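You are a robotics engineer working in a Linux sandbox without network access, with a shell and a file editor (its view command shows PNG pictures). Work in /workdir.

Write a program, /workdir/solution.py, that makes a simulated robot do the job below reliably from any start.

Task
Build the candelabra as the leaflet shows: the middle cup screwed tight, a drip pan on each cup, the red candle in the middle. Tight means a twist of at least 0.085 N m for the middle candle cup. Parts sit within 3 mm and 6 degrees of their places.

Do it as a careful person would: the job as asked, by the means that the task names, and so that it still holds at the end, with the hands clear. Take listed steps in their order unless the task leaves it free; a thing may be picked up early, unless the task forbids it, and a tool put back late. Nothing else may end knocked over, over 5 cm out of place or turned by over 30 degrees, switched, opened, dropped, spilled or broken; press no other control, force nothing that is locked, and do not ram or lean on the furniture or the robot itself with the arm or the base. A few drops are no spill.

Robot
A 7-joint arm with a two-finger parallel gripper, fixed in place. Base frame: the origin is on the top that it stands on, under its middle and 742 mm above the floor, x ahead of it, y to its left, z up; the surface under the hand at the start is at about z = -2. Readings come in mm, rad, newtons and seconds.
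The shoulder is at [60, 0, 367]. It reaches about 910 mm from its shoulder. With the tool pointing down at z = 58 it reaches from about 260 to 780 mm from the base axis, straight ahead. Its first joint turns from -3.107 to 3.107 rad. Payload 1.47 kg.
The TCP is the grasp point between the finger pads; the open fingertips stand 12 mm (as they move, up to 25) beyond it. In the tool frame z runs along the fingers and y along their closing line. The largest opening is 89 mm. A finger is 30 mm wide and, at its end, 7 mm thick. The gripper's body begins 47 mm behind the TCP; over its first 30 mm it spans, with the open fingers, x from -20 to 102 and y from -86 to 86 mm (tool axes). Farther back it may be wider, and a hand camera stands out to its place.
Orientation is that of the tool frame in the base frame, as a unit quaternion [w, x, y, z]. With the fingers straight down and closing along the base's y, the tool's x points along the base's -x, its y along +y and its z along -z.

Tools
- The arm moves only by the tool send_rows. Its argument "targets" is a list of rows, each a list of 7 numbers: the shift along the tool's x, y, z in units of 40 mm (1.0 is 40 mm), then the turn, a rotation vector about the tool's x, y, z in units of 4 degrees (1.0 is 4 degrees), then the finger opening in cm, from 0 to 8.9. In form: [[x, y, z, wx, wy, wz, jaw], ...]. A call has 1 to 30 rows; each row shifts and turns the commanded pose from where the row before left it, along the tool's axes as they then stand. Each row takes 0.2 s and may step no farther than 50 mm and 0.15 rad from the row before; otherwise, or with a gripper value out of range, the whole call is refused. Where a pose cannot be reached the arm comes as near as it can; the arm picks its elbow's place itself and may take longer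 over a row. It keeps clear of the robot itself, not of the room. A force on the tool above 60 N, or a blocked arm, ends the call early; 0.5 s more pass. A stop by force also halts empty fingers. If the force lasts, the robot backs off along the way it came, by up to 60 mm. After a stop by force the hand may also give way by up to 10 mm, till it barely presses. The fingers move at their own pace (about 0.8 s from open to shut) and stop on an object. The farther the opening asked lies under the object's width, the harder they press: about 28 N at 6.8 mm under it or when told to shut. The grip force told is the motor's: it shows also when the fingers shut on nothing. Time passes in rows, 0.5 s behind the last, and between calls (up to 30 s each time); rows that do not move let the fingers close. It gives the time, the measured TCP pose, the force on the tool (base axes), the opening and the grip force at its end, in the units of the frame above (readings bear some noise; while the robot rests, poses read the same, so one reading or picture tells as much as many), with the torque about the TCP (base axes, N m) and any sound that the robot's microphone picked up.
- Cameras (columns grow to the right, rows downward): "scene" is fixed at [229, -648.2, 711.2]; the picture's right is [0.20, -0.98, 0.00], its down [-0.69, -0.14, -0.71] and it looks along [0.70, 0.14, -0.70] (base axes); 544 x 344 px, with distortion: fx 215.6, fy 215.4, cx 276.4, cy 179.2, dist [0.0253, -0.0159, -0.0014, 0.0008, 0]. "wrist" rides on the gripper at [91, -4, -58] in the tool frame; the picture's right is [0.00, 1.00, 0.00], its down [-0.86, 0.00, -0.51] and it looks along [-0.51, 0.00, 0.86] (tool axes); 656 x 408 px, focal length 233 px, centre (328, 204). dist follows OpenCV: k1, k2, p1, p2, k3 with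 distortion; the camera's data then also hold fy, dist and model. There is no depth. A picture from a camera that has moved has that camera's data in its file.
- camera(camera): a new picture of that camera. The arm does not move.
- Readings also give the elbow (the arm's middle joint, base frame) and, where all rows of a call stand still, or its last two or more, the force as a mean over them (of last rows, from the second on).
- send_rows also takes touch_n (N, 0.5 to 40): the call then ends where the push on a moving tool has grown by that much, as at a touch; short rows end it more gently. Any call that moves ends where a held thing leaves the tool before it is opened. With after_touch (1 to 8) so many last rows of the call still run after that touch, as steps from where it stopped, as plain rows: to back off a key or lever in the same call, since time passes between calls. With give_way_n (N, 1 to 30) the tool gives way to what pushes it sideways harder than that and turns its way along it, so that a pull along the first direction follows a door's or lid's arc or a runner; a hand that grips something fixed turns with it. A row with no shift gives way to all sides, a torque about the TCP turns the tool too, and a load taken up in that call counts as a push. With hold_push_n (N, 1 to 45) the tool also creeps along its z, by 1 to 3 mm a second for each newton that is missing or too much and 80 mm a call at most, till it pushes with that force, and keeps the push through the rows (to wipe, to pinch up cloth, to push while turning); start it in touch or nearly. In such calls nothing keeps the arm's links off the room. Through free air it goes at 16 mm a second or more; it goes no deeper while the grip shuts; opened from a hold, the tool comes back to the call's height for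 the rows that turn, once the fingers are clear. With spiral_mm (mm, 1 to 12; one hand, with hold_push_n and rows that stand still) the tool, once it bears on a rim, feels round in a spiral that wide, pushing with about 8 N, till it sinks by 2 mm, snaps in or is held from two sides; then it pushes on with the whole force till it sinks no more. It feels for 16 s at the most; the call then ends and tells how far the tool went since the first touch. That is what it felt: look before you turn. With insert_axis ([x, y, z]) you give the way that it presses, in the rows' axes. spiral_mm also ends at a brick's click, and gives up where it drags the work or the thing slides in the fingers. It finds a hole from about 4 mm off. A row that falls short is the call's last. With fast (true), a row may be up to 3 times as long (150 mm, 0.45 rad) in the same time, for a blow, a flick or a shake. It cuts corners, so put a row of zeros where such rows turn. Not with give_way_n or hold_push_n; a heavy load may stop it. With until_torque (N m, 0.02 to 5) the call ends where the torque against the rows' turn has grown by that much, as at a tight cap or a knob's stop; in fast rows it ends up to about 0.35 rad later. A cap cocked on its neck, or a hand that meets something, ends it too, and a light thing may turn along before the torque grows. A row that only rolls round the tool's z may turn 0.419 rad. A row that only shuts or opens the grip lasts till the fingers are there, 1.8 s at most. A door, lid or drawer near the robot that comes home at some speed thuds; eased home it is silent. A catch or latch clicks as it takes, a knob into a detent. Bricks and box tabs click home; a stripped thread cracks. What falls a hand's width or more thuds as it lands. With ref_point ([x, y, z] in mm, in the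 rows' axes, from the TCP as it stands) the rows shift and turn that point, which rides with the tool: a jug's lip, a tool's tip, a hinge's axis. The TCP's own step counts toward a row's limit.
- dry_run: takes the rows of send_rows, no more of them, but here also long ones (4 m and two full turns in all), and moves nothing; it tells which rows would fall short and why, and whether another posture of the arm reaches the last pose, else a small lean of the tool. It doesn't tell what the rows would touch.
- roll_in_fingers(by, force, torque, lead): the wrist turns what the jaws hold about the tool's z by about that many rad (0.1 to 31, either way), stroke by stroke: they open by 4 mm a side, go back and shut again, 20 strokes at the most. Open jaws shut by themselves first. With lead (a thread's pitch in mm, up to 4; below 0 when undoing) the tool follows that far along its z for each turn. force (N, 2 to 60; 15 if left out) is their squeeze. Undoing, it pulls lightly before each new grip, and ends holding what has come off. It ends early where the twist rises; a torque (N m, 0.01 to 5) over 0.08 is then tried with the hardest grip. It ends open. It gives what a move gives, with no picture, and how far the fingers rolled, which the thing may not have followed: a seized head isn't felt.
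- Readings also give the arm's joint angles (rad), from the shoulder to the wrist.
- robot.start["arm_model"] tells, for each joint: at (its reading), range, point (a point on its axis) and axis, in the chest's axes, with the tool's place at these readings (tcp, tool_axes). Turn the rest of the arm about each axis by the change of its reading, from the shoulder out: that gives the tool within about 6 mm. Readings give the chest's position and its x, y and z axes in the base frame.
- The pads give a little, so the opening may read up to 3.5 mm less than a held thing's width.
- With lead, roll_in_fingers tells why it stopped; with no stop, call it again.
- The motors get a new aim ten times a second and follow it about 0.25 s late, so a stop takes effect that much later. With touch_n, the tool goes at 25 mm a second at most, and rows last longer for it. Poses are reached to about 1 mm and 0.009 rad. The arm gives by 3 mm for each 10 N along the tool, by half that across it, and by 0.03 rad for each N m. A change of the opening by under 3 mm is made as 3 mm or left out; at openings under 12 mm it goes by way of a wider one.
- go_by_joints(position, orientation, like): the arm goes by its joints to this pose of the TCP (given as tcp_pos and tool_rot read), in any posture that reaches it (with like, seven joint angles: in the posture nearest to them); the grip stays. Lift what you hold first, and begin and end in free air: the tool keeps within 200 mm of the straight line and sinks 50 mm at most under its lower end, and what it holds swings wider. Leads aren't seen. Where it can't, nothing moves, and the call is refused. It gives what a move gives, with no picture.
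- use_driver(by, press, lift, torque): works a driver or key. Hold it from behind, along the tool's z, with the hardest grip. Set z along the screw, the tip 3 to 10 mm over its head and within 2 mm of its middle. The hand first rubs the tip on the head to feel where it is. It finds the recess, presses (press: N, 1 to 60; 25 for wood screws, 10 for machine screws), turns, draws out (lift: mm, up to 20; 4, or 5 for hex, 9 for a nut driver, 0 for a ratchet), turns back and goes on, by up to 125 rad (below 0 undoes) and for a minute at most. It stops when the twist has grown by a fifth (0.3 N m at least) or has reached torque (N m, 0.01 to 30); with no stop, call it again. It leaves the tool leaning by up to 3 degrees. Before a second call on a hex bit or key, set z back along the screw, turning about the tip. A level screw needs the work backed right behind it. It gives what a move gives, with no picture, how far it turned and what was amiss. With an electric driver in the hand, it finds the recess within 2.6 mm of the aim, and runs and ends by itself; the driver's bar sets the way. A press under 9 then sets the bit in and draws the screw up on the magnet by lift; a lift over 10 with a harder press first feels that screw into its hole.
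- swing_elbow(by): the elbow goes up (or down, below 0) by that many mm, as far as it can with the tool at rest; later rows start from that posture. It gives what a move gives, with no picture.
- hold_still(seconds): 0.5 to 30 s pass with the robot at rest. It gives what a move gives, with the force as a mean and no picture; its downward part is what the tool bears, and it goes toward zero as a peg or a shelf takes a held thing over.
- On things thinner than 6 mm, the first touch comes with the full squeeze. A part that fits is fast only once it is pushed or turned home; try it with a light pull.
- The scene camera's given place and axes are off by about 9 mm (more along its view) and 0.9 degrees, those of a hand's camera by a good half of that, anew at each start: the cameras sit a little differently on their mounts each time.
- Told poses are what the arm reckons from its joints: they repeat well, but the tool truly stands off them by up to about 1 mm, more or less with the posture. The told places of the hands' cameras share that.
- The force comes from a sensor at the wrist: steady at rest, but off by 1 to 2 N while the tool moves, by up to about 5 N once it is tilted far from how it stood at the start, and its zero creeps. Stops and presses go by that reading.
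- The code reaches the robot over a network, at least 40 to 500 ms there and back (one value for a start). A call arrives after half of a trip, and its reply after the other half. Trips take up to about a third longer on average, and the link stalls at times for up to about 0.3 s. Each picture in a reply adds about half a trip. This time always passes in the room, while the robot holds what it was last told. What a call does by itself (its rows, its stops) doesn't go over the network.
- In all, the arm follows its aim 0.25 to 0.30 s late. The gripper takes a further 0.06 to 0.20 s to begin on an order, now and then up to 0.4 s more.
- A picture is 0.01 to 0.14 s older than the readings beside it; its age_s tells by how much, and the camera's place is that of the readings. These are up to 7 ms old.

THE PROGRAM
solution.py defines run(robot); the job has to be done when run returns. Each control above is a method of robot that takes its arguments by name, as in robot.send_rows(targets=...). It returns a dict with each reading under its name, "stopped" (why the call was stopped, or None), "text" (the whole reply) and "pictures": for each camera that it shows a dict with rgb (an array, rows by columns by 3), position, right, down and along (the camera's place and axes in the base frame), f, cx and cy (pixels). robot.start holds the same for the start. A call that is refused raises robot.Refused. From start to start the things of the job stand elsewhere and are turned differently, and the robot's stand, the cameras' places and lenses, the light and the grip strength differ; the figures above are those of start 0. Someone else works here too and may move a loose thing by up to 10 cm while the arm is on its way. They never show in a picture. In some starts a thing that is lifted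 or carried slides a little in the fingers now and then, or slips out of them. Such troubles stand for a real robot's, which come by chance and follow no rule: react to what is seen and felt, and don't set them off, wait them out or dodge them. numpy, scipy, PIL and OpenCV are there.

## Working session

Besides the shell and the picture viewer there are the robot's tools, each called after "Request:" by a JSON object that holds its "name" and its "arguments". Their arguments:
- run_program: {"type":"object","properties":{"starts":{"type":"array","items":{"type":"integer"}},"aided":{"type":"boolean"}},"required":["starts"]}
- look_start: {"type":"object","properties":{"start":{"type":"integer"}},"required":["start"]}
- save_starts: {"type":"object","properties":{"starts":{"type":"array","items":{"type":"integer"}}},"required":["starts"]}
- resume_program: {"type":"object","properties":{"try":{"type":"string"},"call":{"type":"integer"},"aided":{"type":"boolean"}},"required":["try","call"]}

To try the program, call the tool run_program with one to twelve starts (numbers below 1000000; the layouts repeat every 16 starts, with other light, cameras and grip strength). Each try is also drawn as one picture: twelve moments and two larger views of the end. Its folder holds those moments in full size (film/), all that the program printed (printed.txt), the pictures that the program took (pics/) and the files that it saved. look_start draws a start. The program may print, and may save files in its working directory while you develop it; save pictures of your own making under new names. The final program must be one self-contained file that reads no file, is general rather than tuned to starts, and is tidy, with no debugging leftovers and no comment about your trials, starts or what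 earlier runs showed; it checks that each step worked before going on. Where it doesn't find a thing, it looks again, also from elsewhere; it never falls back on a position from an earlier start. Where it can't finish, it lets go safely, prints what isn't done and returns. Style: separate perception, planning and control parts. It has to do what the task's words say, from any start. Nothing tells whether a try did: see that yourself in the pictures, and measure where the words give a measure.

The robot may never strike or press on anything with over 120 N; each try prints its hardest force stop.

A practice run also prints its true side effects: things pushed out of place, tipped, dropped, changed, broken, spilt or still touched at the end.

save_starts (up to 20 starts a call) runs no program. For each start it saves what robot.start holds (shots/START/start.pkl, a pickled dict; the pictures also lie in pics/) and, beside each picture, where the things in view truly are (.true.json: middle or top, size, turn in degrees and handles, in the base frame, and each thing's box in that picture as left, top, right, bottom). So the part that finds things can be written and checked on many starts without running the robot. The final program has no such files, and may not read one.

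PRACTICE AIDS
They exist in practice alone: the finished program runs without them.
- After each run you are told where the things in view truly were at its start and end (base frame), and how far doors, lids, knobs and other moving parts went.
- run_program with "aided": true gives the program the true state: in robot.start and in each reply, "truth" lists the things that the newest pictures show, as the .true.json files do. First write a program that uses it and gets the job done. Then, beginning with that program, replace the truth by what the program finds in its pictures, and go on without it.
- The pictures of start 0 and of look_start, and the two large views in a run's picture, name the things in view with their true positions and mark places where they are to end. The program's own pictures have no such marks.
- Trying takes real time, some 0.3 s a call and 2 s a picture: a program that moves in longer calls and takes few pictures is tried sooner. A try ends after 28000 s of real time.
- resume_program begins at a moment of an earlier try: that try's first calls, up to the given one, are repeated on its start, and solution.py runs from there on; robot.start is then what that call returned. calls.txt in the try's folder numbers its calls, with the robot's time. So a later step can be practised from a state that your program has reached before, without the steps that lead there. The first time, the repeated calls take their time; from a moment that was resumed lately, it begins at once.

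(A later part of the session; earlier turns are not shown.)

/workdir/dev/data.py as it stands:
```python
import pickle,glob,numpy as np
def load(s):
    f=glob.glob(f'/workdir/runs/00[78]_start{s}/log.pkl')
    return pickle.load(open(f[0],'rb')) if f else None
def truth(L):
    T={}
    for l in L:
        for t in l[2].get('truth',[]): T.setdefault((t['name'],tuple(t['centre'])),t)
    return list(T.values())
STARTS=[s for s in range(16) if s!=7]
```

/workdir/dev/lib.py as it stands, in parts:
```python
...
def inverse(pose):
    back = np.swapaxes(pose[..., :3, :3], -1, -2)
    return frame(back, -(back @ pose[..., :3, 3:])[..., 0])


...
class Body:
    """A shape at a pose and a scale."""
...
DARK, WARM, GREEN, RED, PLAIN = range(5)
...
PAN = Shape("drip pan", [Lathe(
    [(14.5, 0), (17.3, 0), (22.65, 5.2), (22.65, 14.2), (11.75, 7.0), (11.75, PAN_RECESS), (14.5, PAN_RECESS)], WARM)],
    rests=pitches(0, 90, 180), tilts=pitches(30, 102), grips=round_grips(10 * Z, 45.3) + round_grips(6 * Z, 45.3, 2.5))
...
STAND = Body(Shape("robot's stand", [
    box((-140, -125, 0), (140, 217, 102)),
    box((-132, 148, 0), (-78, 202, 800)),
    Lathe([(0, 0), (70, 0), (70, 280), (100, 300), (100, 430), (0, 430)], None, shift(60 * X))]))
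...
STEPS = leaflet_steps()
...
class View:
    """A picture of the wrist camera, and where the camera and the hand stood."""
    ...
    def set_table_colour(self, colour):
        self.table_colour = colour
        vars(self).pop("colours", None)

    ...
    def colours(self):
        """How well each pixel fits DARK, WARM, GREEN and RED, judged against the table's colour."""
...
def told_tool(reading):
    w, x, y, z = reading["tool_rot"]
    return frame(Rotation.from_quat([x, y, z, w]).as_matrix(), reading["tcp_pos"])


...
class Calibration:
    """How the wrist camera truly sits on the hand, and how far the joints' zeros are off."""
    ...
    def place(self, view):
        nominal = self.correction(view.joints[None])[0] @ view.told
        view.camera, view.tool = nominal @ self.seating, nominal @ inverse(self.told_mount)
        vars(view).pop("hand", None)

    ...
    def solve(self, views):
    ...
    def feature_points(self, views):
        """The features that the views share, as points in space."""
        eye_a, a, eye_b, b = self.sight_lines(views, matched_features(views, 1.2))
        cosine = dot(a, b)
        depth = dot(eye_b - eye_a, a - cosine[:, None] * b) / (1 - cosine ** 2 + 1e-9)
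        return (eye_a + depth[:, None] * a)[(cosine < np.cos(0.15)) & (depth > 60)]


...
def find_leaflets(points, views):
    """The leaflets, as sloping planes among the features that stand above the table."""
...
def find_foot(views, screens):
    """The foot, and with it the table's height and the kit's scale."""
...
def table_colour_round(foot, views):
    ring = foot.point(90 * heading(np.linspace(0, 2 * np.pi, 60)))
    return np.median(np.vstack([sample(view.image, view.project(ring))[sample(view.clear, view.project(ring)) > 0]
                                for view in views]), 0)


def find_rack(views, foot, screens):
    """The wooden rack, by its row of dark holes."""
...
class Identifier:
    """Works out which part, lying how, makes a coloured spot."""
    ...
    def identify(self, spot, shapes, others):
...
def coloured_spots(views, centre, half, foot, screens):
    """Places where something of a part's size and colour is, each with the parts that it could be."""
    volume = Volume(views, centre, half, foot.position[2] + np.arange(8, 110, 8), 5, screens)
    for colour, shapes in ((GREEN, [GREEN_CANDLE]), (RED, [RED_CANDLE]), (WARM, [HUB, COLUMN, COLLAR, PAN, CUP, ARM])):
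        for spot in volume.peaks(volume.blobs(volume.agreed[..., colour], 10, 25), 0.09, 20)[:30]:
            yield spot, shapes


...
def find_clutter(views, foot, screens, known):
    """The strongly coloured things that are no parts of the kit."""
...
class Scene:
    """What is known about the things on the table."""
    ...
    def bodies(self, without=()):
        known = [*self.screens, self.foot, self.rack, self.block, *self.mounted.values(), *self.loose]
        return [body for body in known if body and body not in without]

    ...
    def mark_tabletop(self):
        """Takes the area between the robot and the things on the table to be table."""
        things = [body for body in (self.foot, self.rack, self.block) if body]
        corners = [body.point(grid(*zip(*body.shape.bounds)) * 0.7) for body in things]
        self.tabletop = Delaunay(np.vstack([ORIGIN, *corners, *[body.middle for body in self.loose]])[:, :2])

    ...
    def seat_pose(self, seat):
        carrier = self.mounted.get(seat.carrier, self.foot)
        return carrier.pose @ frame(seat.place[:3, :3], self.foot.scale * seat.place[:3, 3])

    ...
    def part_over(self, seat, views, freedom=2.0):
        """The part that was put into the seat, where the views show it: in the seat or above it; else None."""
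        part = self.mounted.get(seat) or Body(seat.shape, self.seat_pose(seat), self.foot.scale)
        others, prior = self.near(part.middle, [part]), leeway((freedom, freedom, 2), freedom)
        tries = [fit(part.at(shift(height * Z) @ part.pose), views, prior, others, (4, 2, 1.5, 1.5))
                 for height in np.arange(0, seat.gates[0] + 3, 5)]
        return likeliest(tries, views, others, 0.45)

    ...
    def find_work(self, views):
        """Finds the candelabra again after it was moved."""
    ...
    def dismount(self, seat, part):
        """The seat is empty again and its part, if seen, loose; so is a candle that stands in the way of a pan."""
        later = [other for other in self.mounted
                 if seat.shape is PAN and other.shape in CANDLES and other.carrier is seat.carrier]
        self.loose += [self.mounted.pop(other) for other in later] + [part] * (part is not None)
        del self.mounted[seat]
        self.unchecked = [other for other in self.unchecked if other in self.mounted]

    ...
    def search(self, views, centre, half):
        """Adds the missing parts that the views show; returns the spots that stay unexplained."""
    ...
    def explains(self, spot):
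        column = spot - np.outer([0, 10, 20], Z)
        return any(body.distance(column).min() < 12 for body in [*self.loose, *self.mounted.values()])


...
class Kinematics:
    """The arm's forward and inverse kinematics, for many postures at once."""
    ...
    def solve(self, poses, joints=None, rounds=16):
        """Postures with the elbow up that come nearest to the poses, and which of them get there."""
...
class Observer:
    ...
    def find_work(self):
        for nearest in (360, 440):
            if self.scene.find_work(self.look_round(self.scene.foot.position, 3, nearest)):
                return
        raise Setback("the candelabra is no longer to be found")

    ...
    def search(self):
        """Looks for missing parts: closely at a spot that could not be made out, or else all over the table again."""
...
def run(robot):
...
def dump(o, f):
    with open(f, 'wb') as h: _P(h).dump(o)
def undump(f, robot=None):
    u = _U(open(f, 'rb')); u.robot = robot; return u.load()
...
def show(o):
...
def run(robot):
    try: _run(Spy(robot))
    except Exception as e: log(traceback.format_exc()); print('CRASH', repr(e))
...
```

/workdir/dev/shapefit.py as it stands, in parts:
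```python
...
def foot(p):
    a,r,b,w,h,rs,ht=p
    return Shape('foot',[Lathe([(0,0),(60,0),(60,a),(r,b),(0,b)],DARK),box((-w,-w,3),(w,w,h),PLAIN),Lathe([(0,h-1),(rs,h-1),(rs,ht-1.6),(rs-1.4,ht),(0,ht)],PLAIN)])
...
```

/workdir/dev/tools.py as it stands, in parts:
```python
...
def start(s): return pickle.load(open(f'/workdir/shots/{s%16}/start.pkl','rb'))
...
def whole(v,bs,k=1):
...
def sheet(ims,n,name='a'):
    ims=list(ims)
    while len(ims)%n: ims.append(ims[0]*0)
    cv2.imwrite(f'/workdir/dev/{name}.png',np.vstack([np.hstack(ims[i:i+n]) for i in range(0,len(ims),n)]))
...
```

View /workdir/dev/a.png

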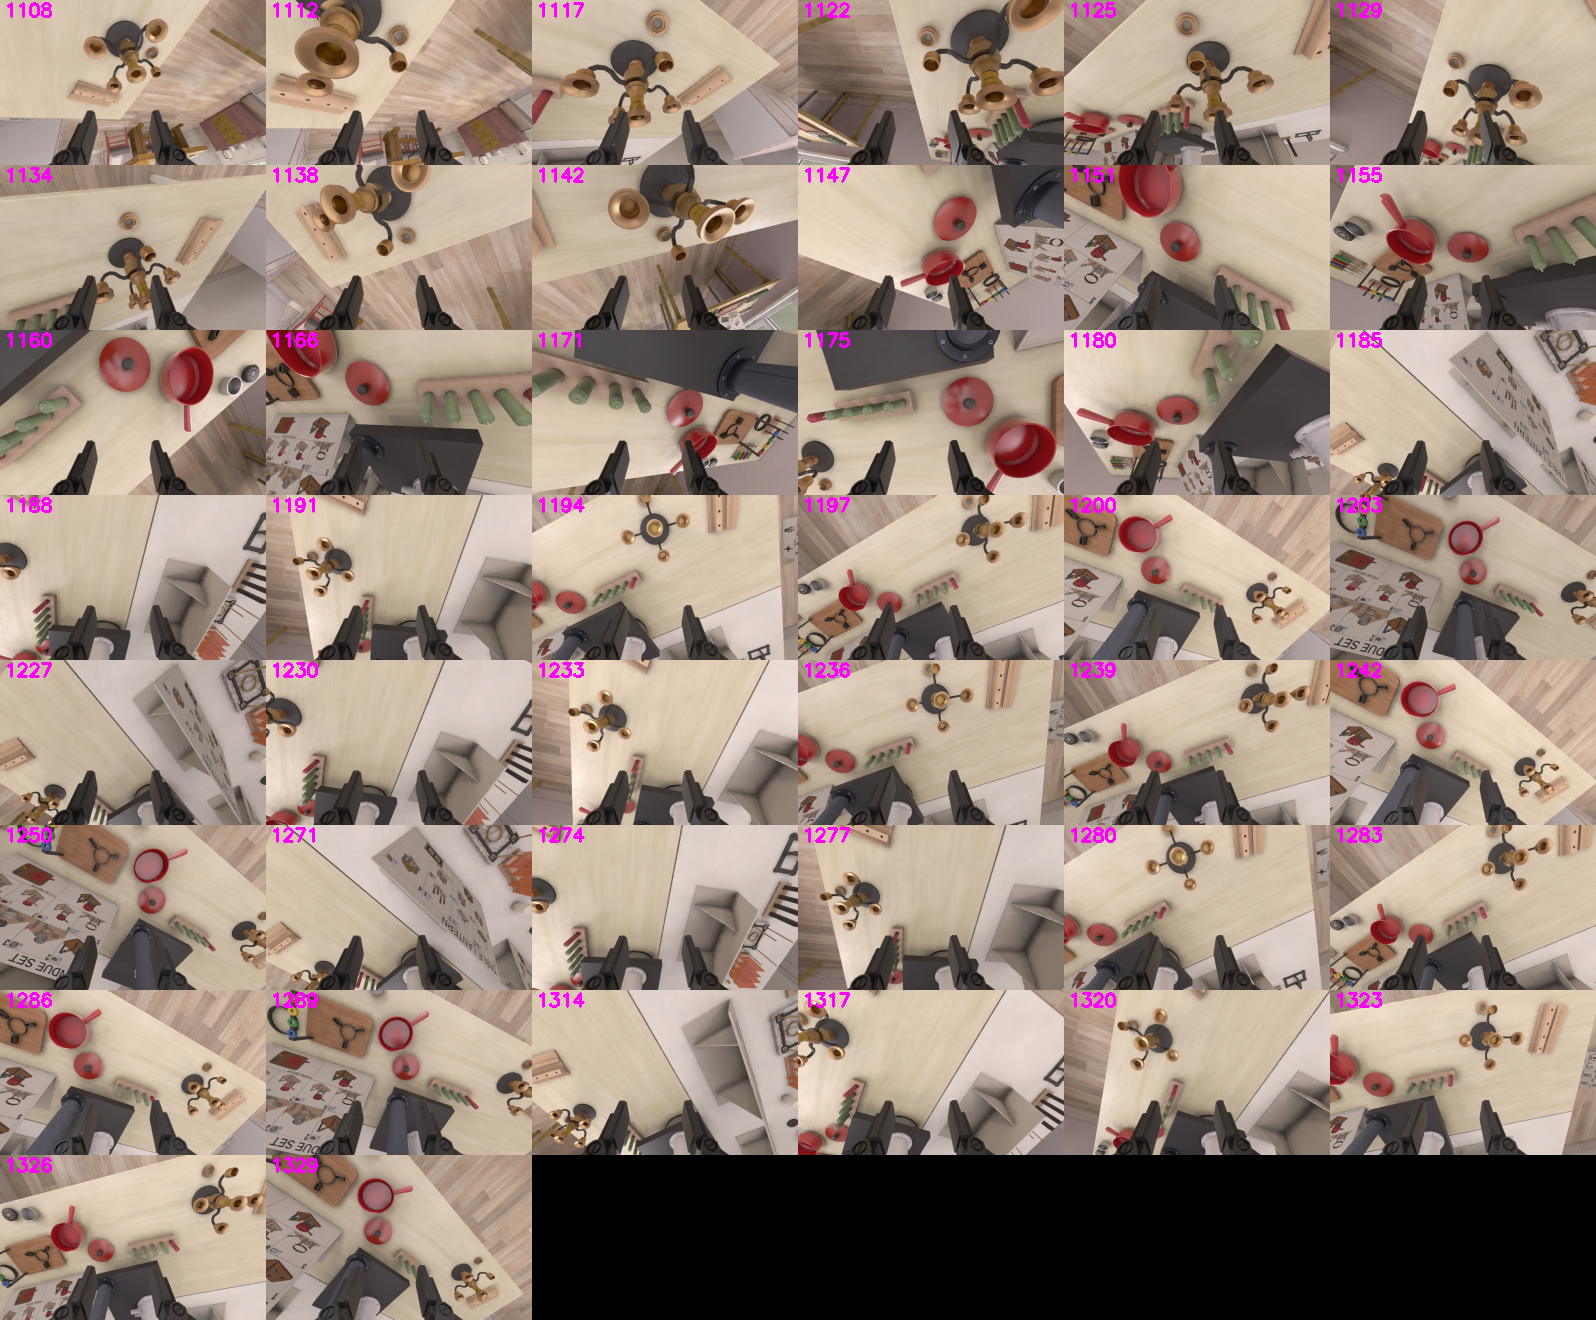

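```bash
cd /workdir && cat dev/tools.py | head -30; cat runs/032_start53/pics/1129_wrist.json; ls runs/032_start53/pics | sort -n | head -8; ls shots | tr '\n' ' '
```

```text
import sys,os,time;sys.path.insert(0,'/workdir/dev')
os.environ['OPENBLAS_NUM_THREADS']='1'
from data import *
from lib import *
import lib
np.set_printoptions(suppress=True,linewidth=170,precision=2)
def start(s): return pickle.load(open(f'/workdir/shots/{s%16}/start.pkl','rb'))
def rawviews(s,L=None):
    L=L or load(s);cal=Calibration(Kinematics(start(s)));V=[]
    for l in L:
        if 'wrist' not in l[2]['pictures']: continue
        v=View(l[2]['pictures']['wrist'],np.array(l[1]['joint angles']),l[1]['gripper_width']);v.tag=l[0];v.truth=l[2].get('truth')
        cal.told_mounts.append(inverse(told_tool(l[1]))@v.told);V.append(v)
    for v in V: cal.place(v)
    return V,cal
def views(s,L=None):
    V,cal=rawviews(s,L);c=pickle.load(open('/workdir/dev/cal.pkl','rb'))[s];cal.errors=c['errors']
    for v in V: cal.place(v);v.set_table_colour(c['colour'])
    return V
def overlay(v,b,size=440,others=(),half=None,gamma=.8,flip=False):
    bs=b if isinstance(b,list) else [b]
    O=[Outline(v,b,others) for b in bs];px=np.vstack([o.pixels for o in O])
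    if not len(px): return np.zeros((size,size,3),np.uint8)
    c=(px.min(0)+px.max(0))/2;h=half or np.ptp(px,axis=0).max()/2+5;k=size/2/h*(-1 if flip else 1)
    im=cv2.warpAffine((255*(v.rgb[:,:,::-1]/255.)**gamma).astype(np.uint8),np.c_[np.eye(2)*k,size/2-k*c],(size,size),flags=cv2.INTER_CUBIC)
    for o in O:
        for p,ct in zip(o.pixels,o.contour): cv2.circle(im,tuple((((p-c)*k+size/2)*16).astype(int)),16,(0,255,0) if ct else (255,255,0),-1,cv2.LINE_AA,4)
    return im
def whole(v,bs,k=1):
    im=cv2.resize(v.rgb[:,:,::-1],None,fx=k,fy=k,interpolation=cv2.INTER_CUBIC)
{"position": [556.3, 476.7, 237.4], "right": [0.4025, -0.8779, -0.2595], "down": [-0.6414, -0.4727, 0.6044], "along": [-0.6533, -0.0769, -0.7532], "f": 278.3, "cx": 328.0, "cy": 204.0, "age_s": 0.089}000_scene.json
000_scene.png
000_wrist.json
000_wrist.png
008_wrist.json
008_wrist.png
012_wrist.json
012_wrist.png
0 1 10 11 12 13 14 15 2 3 4 5 6 7 8 9 
```

```bash
cd /workdir/dev && cat > rp.py <<'E'
from tools import *
import json,glob
lib.log=lambda *a:0
class Replay:
    """Rebuilds views and a scene from a run's own pictures."""
    def __init__(s,run):
        s.run=run;st=start(int(run.split('start')[1]));s.K=Kinematics(st);s.cal=Calibration(s.K)
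        s.nums=sorted(int(os.path.basename(f).split('_')[0]) for f in glob.glob(f'/workdir/runs/{run}/pics/*_wrist.png'))
        s.cal.told_mounts=[inverse(told_tool(s.first()))@s.raw(0).told]
    def first(s): return pickle.load(open(f"/workdir/shots/{s.run.split('start')[1]}/start.pkl",'rb'))
    def raw(s,n,opening=88.8):
        f=f'/workdir/runs/{s.run}/pics/{n:03d}_wrist';j=json.load(open(f+'.json'));j['rgb']=cv2.imread(f+'.png')[:,:,::-1].copy();return View(j,None,opening)
    def view(s,n,opening=62):
        v=s.raw(n,opening);v.number=n;v.joints=s.K.solve((v.told@inverse(s.cal.told_mount))[None])[0][0];s.cal.place(v)
        if hasattr(s,'colour'): v.set_table_colour(s.colour)
        return v
    def survey(s):
        c=f'/tmp/rp_{s.run}.pkl'
        if os.path.exists(c): s.cal.errors,s.colour,S=undump(c);return S
        V=[s.view(n,88.8) for n in s.nums[1:19]];s.cal.solve(V);V=V[:12];S=Scene()
        S.screens=[STAND,*find_leaflets(s.cal.feature_points(V),V)];S.foot=find_foot(V,S.screens);s.colour=table_colour_round(S.foot,V)
        for v in V: v.set_table_colour(s.colour)
        S.rack=find_rack(V,S.foot,S.screens);S.search(V,S.foot.position,500);S.clutter=find_clutter(V,S.foot,S.screens,S.bodies(S.screens));S.mark_tabletop()
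        dump((s.cal.errors,s.colour,S),c);return S
    def built(s,nums,steps=6):
        S=s.survey()
        for seat in [x for st in STEPS[:steps] for x in st]:
            S.mounted[seat]=Body(seat.shape,S.seat_pose(seat),S.foot.scale);S.loose=[b for b in S.loose if b.shape is not seat.shape]
        V=[s.view(n) for n in nums];print('found',S.find_work(V),S.foot.position)
        for seat in STEPS[5]:
            if not S.part_over(seat,V): S.dismount(seat,None);print('missing',seat.name,S.seat_pose(seat)[:3,3]);s.place=S.seat_pose(seat)[:3,3]
        return S
E
cat > t39.py <<'E'
from rp import *
R=Replay('032_start53');S=R.built([1098,1101,1104,1108]);V=[R.view(n) for n in (1129,1134,1138,1142)]
dump((S,V,R.place),'/tmp/s53.pkl')
I=Identifier(V,S.foot,S.screens)
for spot,shapes in coloured_spots(V,R.place,260,S.foot,S.screens):
    if PAN in shapes: print(spot,S.explains(spot),'' if S.explains(spot) else show(I.identify(spot,shapes,S.bodies(S.screens))))
sheet([whole(v,S.bodies(S.screens)) for v in V[:2]]+[cv2.cvtColor((255*v.colours[...,WARM]).astype(np.uint8),8) for v in V[:2]],2)
E
echo
```

```text
(no output)
```

Request:
{"name": "save_starts", "arguments": {"starts": [51,53]}}

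```text
shots/51: start.pkl, pics/000_scene.true.json, pics/000_wrist.true.json
shots/53: start.pkl, pics/000_scene.true.json, pics/000_wrist.true.json
```

```bash
cd /workdir/dev && timeout 550 python3 t39.py
```

```text
found True [392.42 394.14  -8.7 ]
missing drip pan on the second arm [407.52 479.05  99.48]
[392.52 394.05  71.3 ] True 
[407.52 479.05  95.3 ] True 
[377.52 304.05  95.3 ] True 
[282.52 219.05  -0.7 ] False None
[477.52 379.05  95.3 ] True 
[407.52 294.05  -0.7 ] False None
[302.52 409.05  87.3 ] True 
[462.52 334.05  63.3 ] False None
[597.52 314.05   7.3 ] False None
[602.52 409.05  63.3 ] False None
[192.52 344.05  47.3 ] False None
[147.52 299.05  15.3 ] False None
[222.52 739.05  47.3 ] False None
[287.52 694.05  95.3 ] False None
[667.52 299.05  15.3 ] False None
```

```bash
cd /workdir && ls && wc -l src/*.py solution.py && ls dev | head -100
```

```text
dev
lib.py
old
pics
runs
shots
solution.py
src
start0
     8 src/00_doc.py
   122 src/10_geometry.py
   290 src/20_solids.py
   129 src/22_parts.py
    30 src/24_leaflet.py
   203 src/30_view.py
   100 src/32_calibration.py
   310 src/34_search.py
   186 src/36_scene.py
    65 src/38_hold.py
   113 src/40_kinematics.py
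   153 src/42_space.py
   308 src/44_grasps.py
   171 src/50_manipulator.py
   160 src/52_observer.py
   217 src/54_handler.py
   104 src/56_builder.py
  2699 solution.py
  5368 total
a.png
b.png
ba.pkl
ba.py
ba2.pkl
ba2.py
base.py
build.sh
cal.pkl
data.py
dbg.py
debug.py
e1.py
e10.py
e2.py
e3.py
e4.py
e5.py
e6.py
e7.py
e8.py
e9.py
ed.py
final_032.py
fz.py
holdset.pkl
holdset.py
lay.png
lay.py
lg.sh
lib.py
m_scene0.png
m_scene1.png
m_wrist0.png
m_wrist1.png
mont.py
p2c.py
pans.pkl
parts.pkl
pm.py
rp.py
sf2.py
sf3.py
sf4.py
shapefit.py
show.py
src_023
src_025
src_026
src_031
src_032
src_prewrap
sum.py
t1.py
t10.py
t11.py
t12.py
t13.py
t14.py
t15.py
t16.py
t17.py
t18.py
t19.py
t2.py
t20.py
t21.py
t22.py
t23.py
t24.py
t25.py
t26.py
t27.py
t28.py
t29.py
t3.py
t30.py
t31.py
t32.py
t33.py
t34.py
t35.py
t36.py
t37.py
t38.py
t39.py
t4.py
t5.py
t6.py
t7.py
t8.py
t9.py
tools.py
tq.py
vv.py
wrap.py
```

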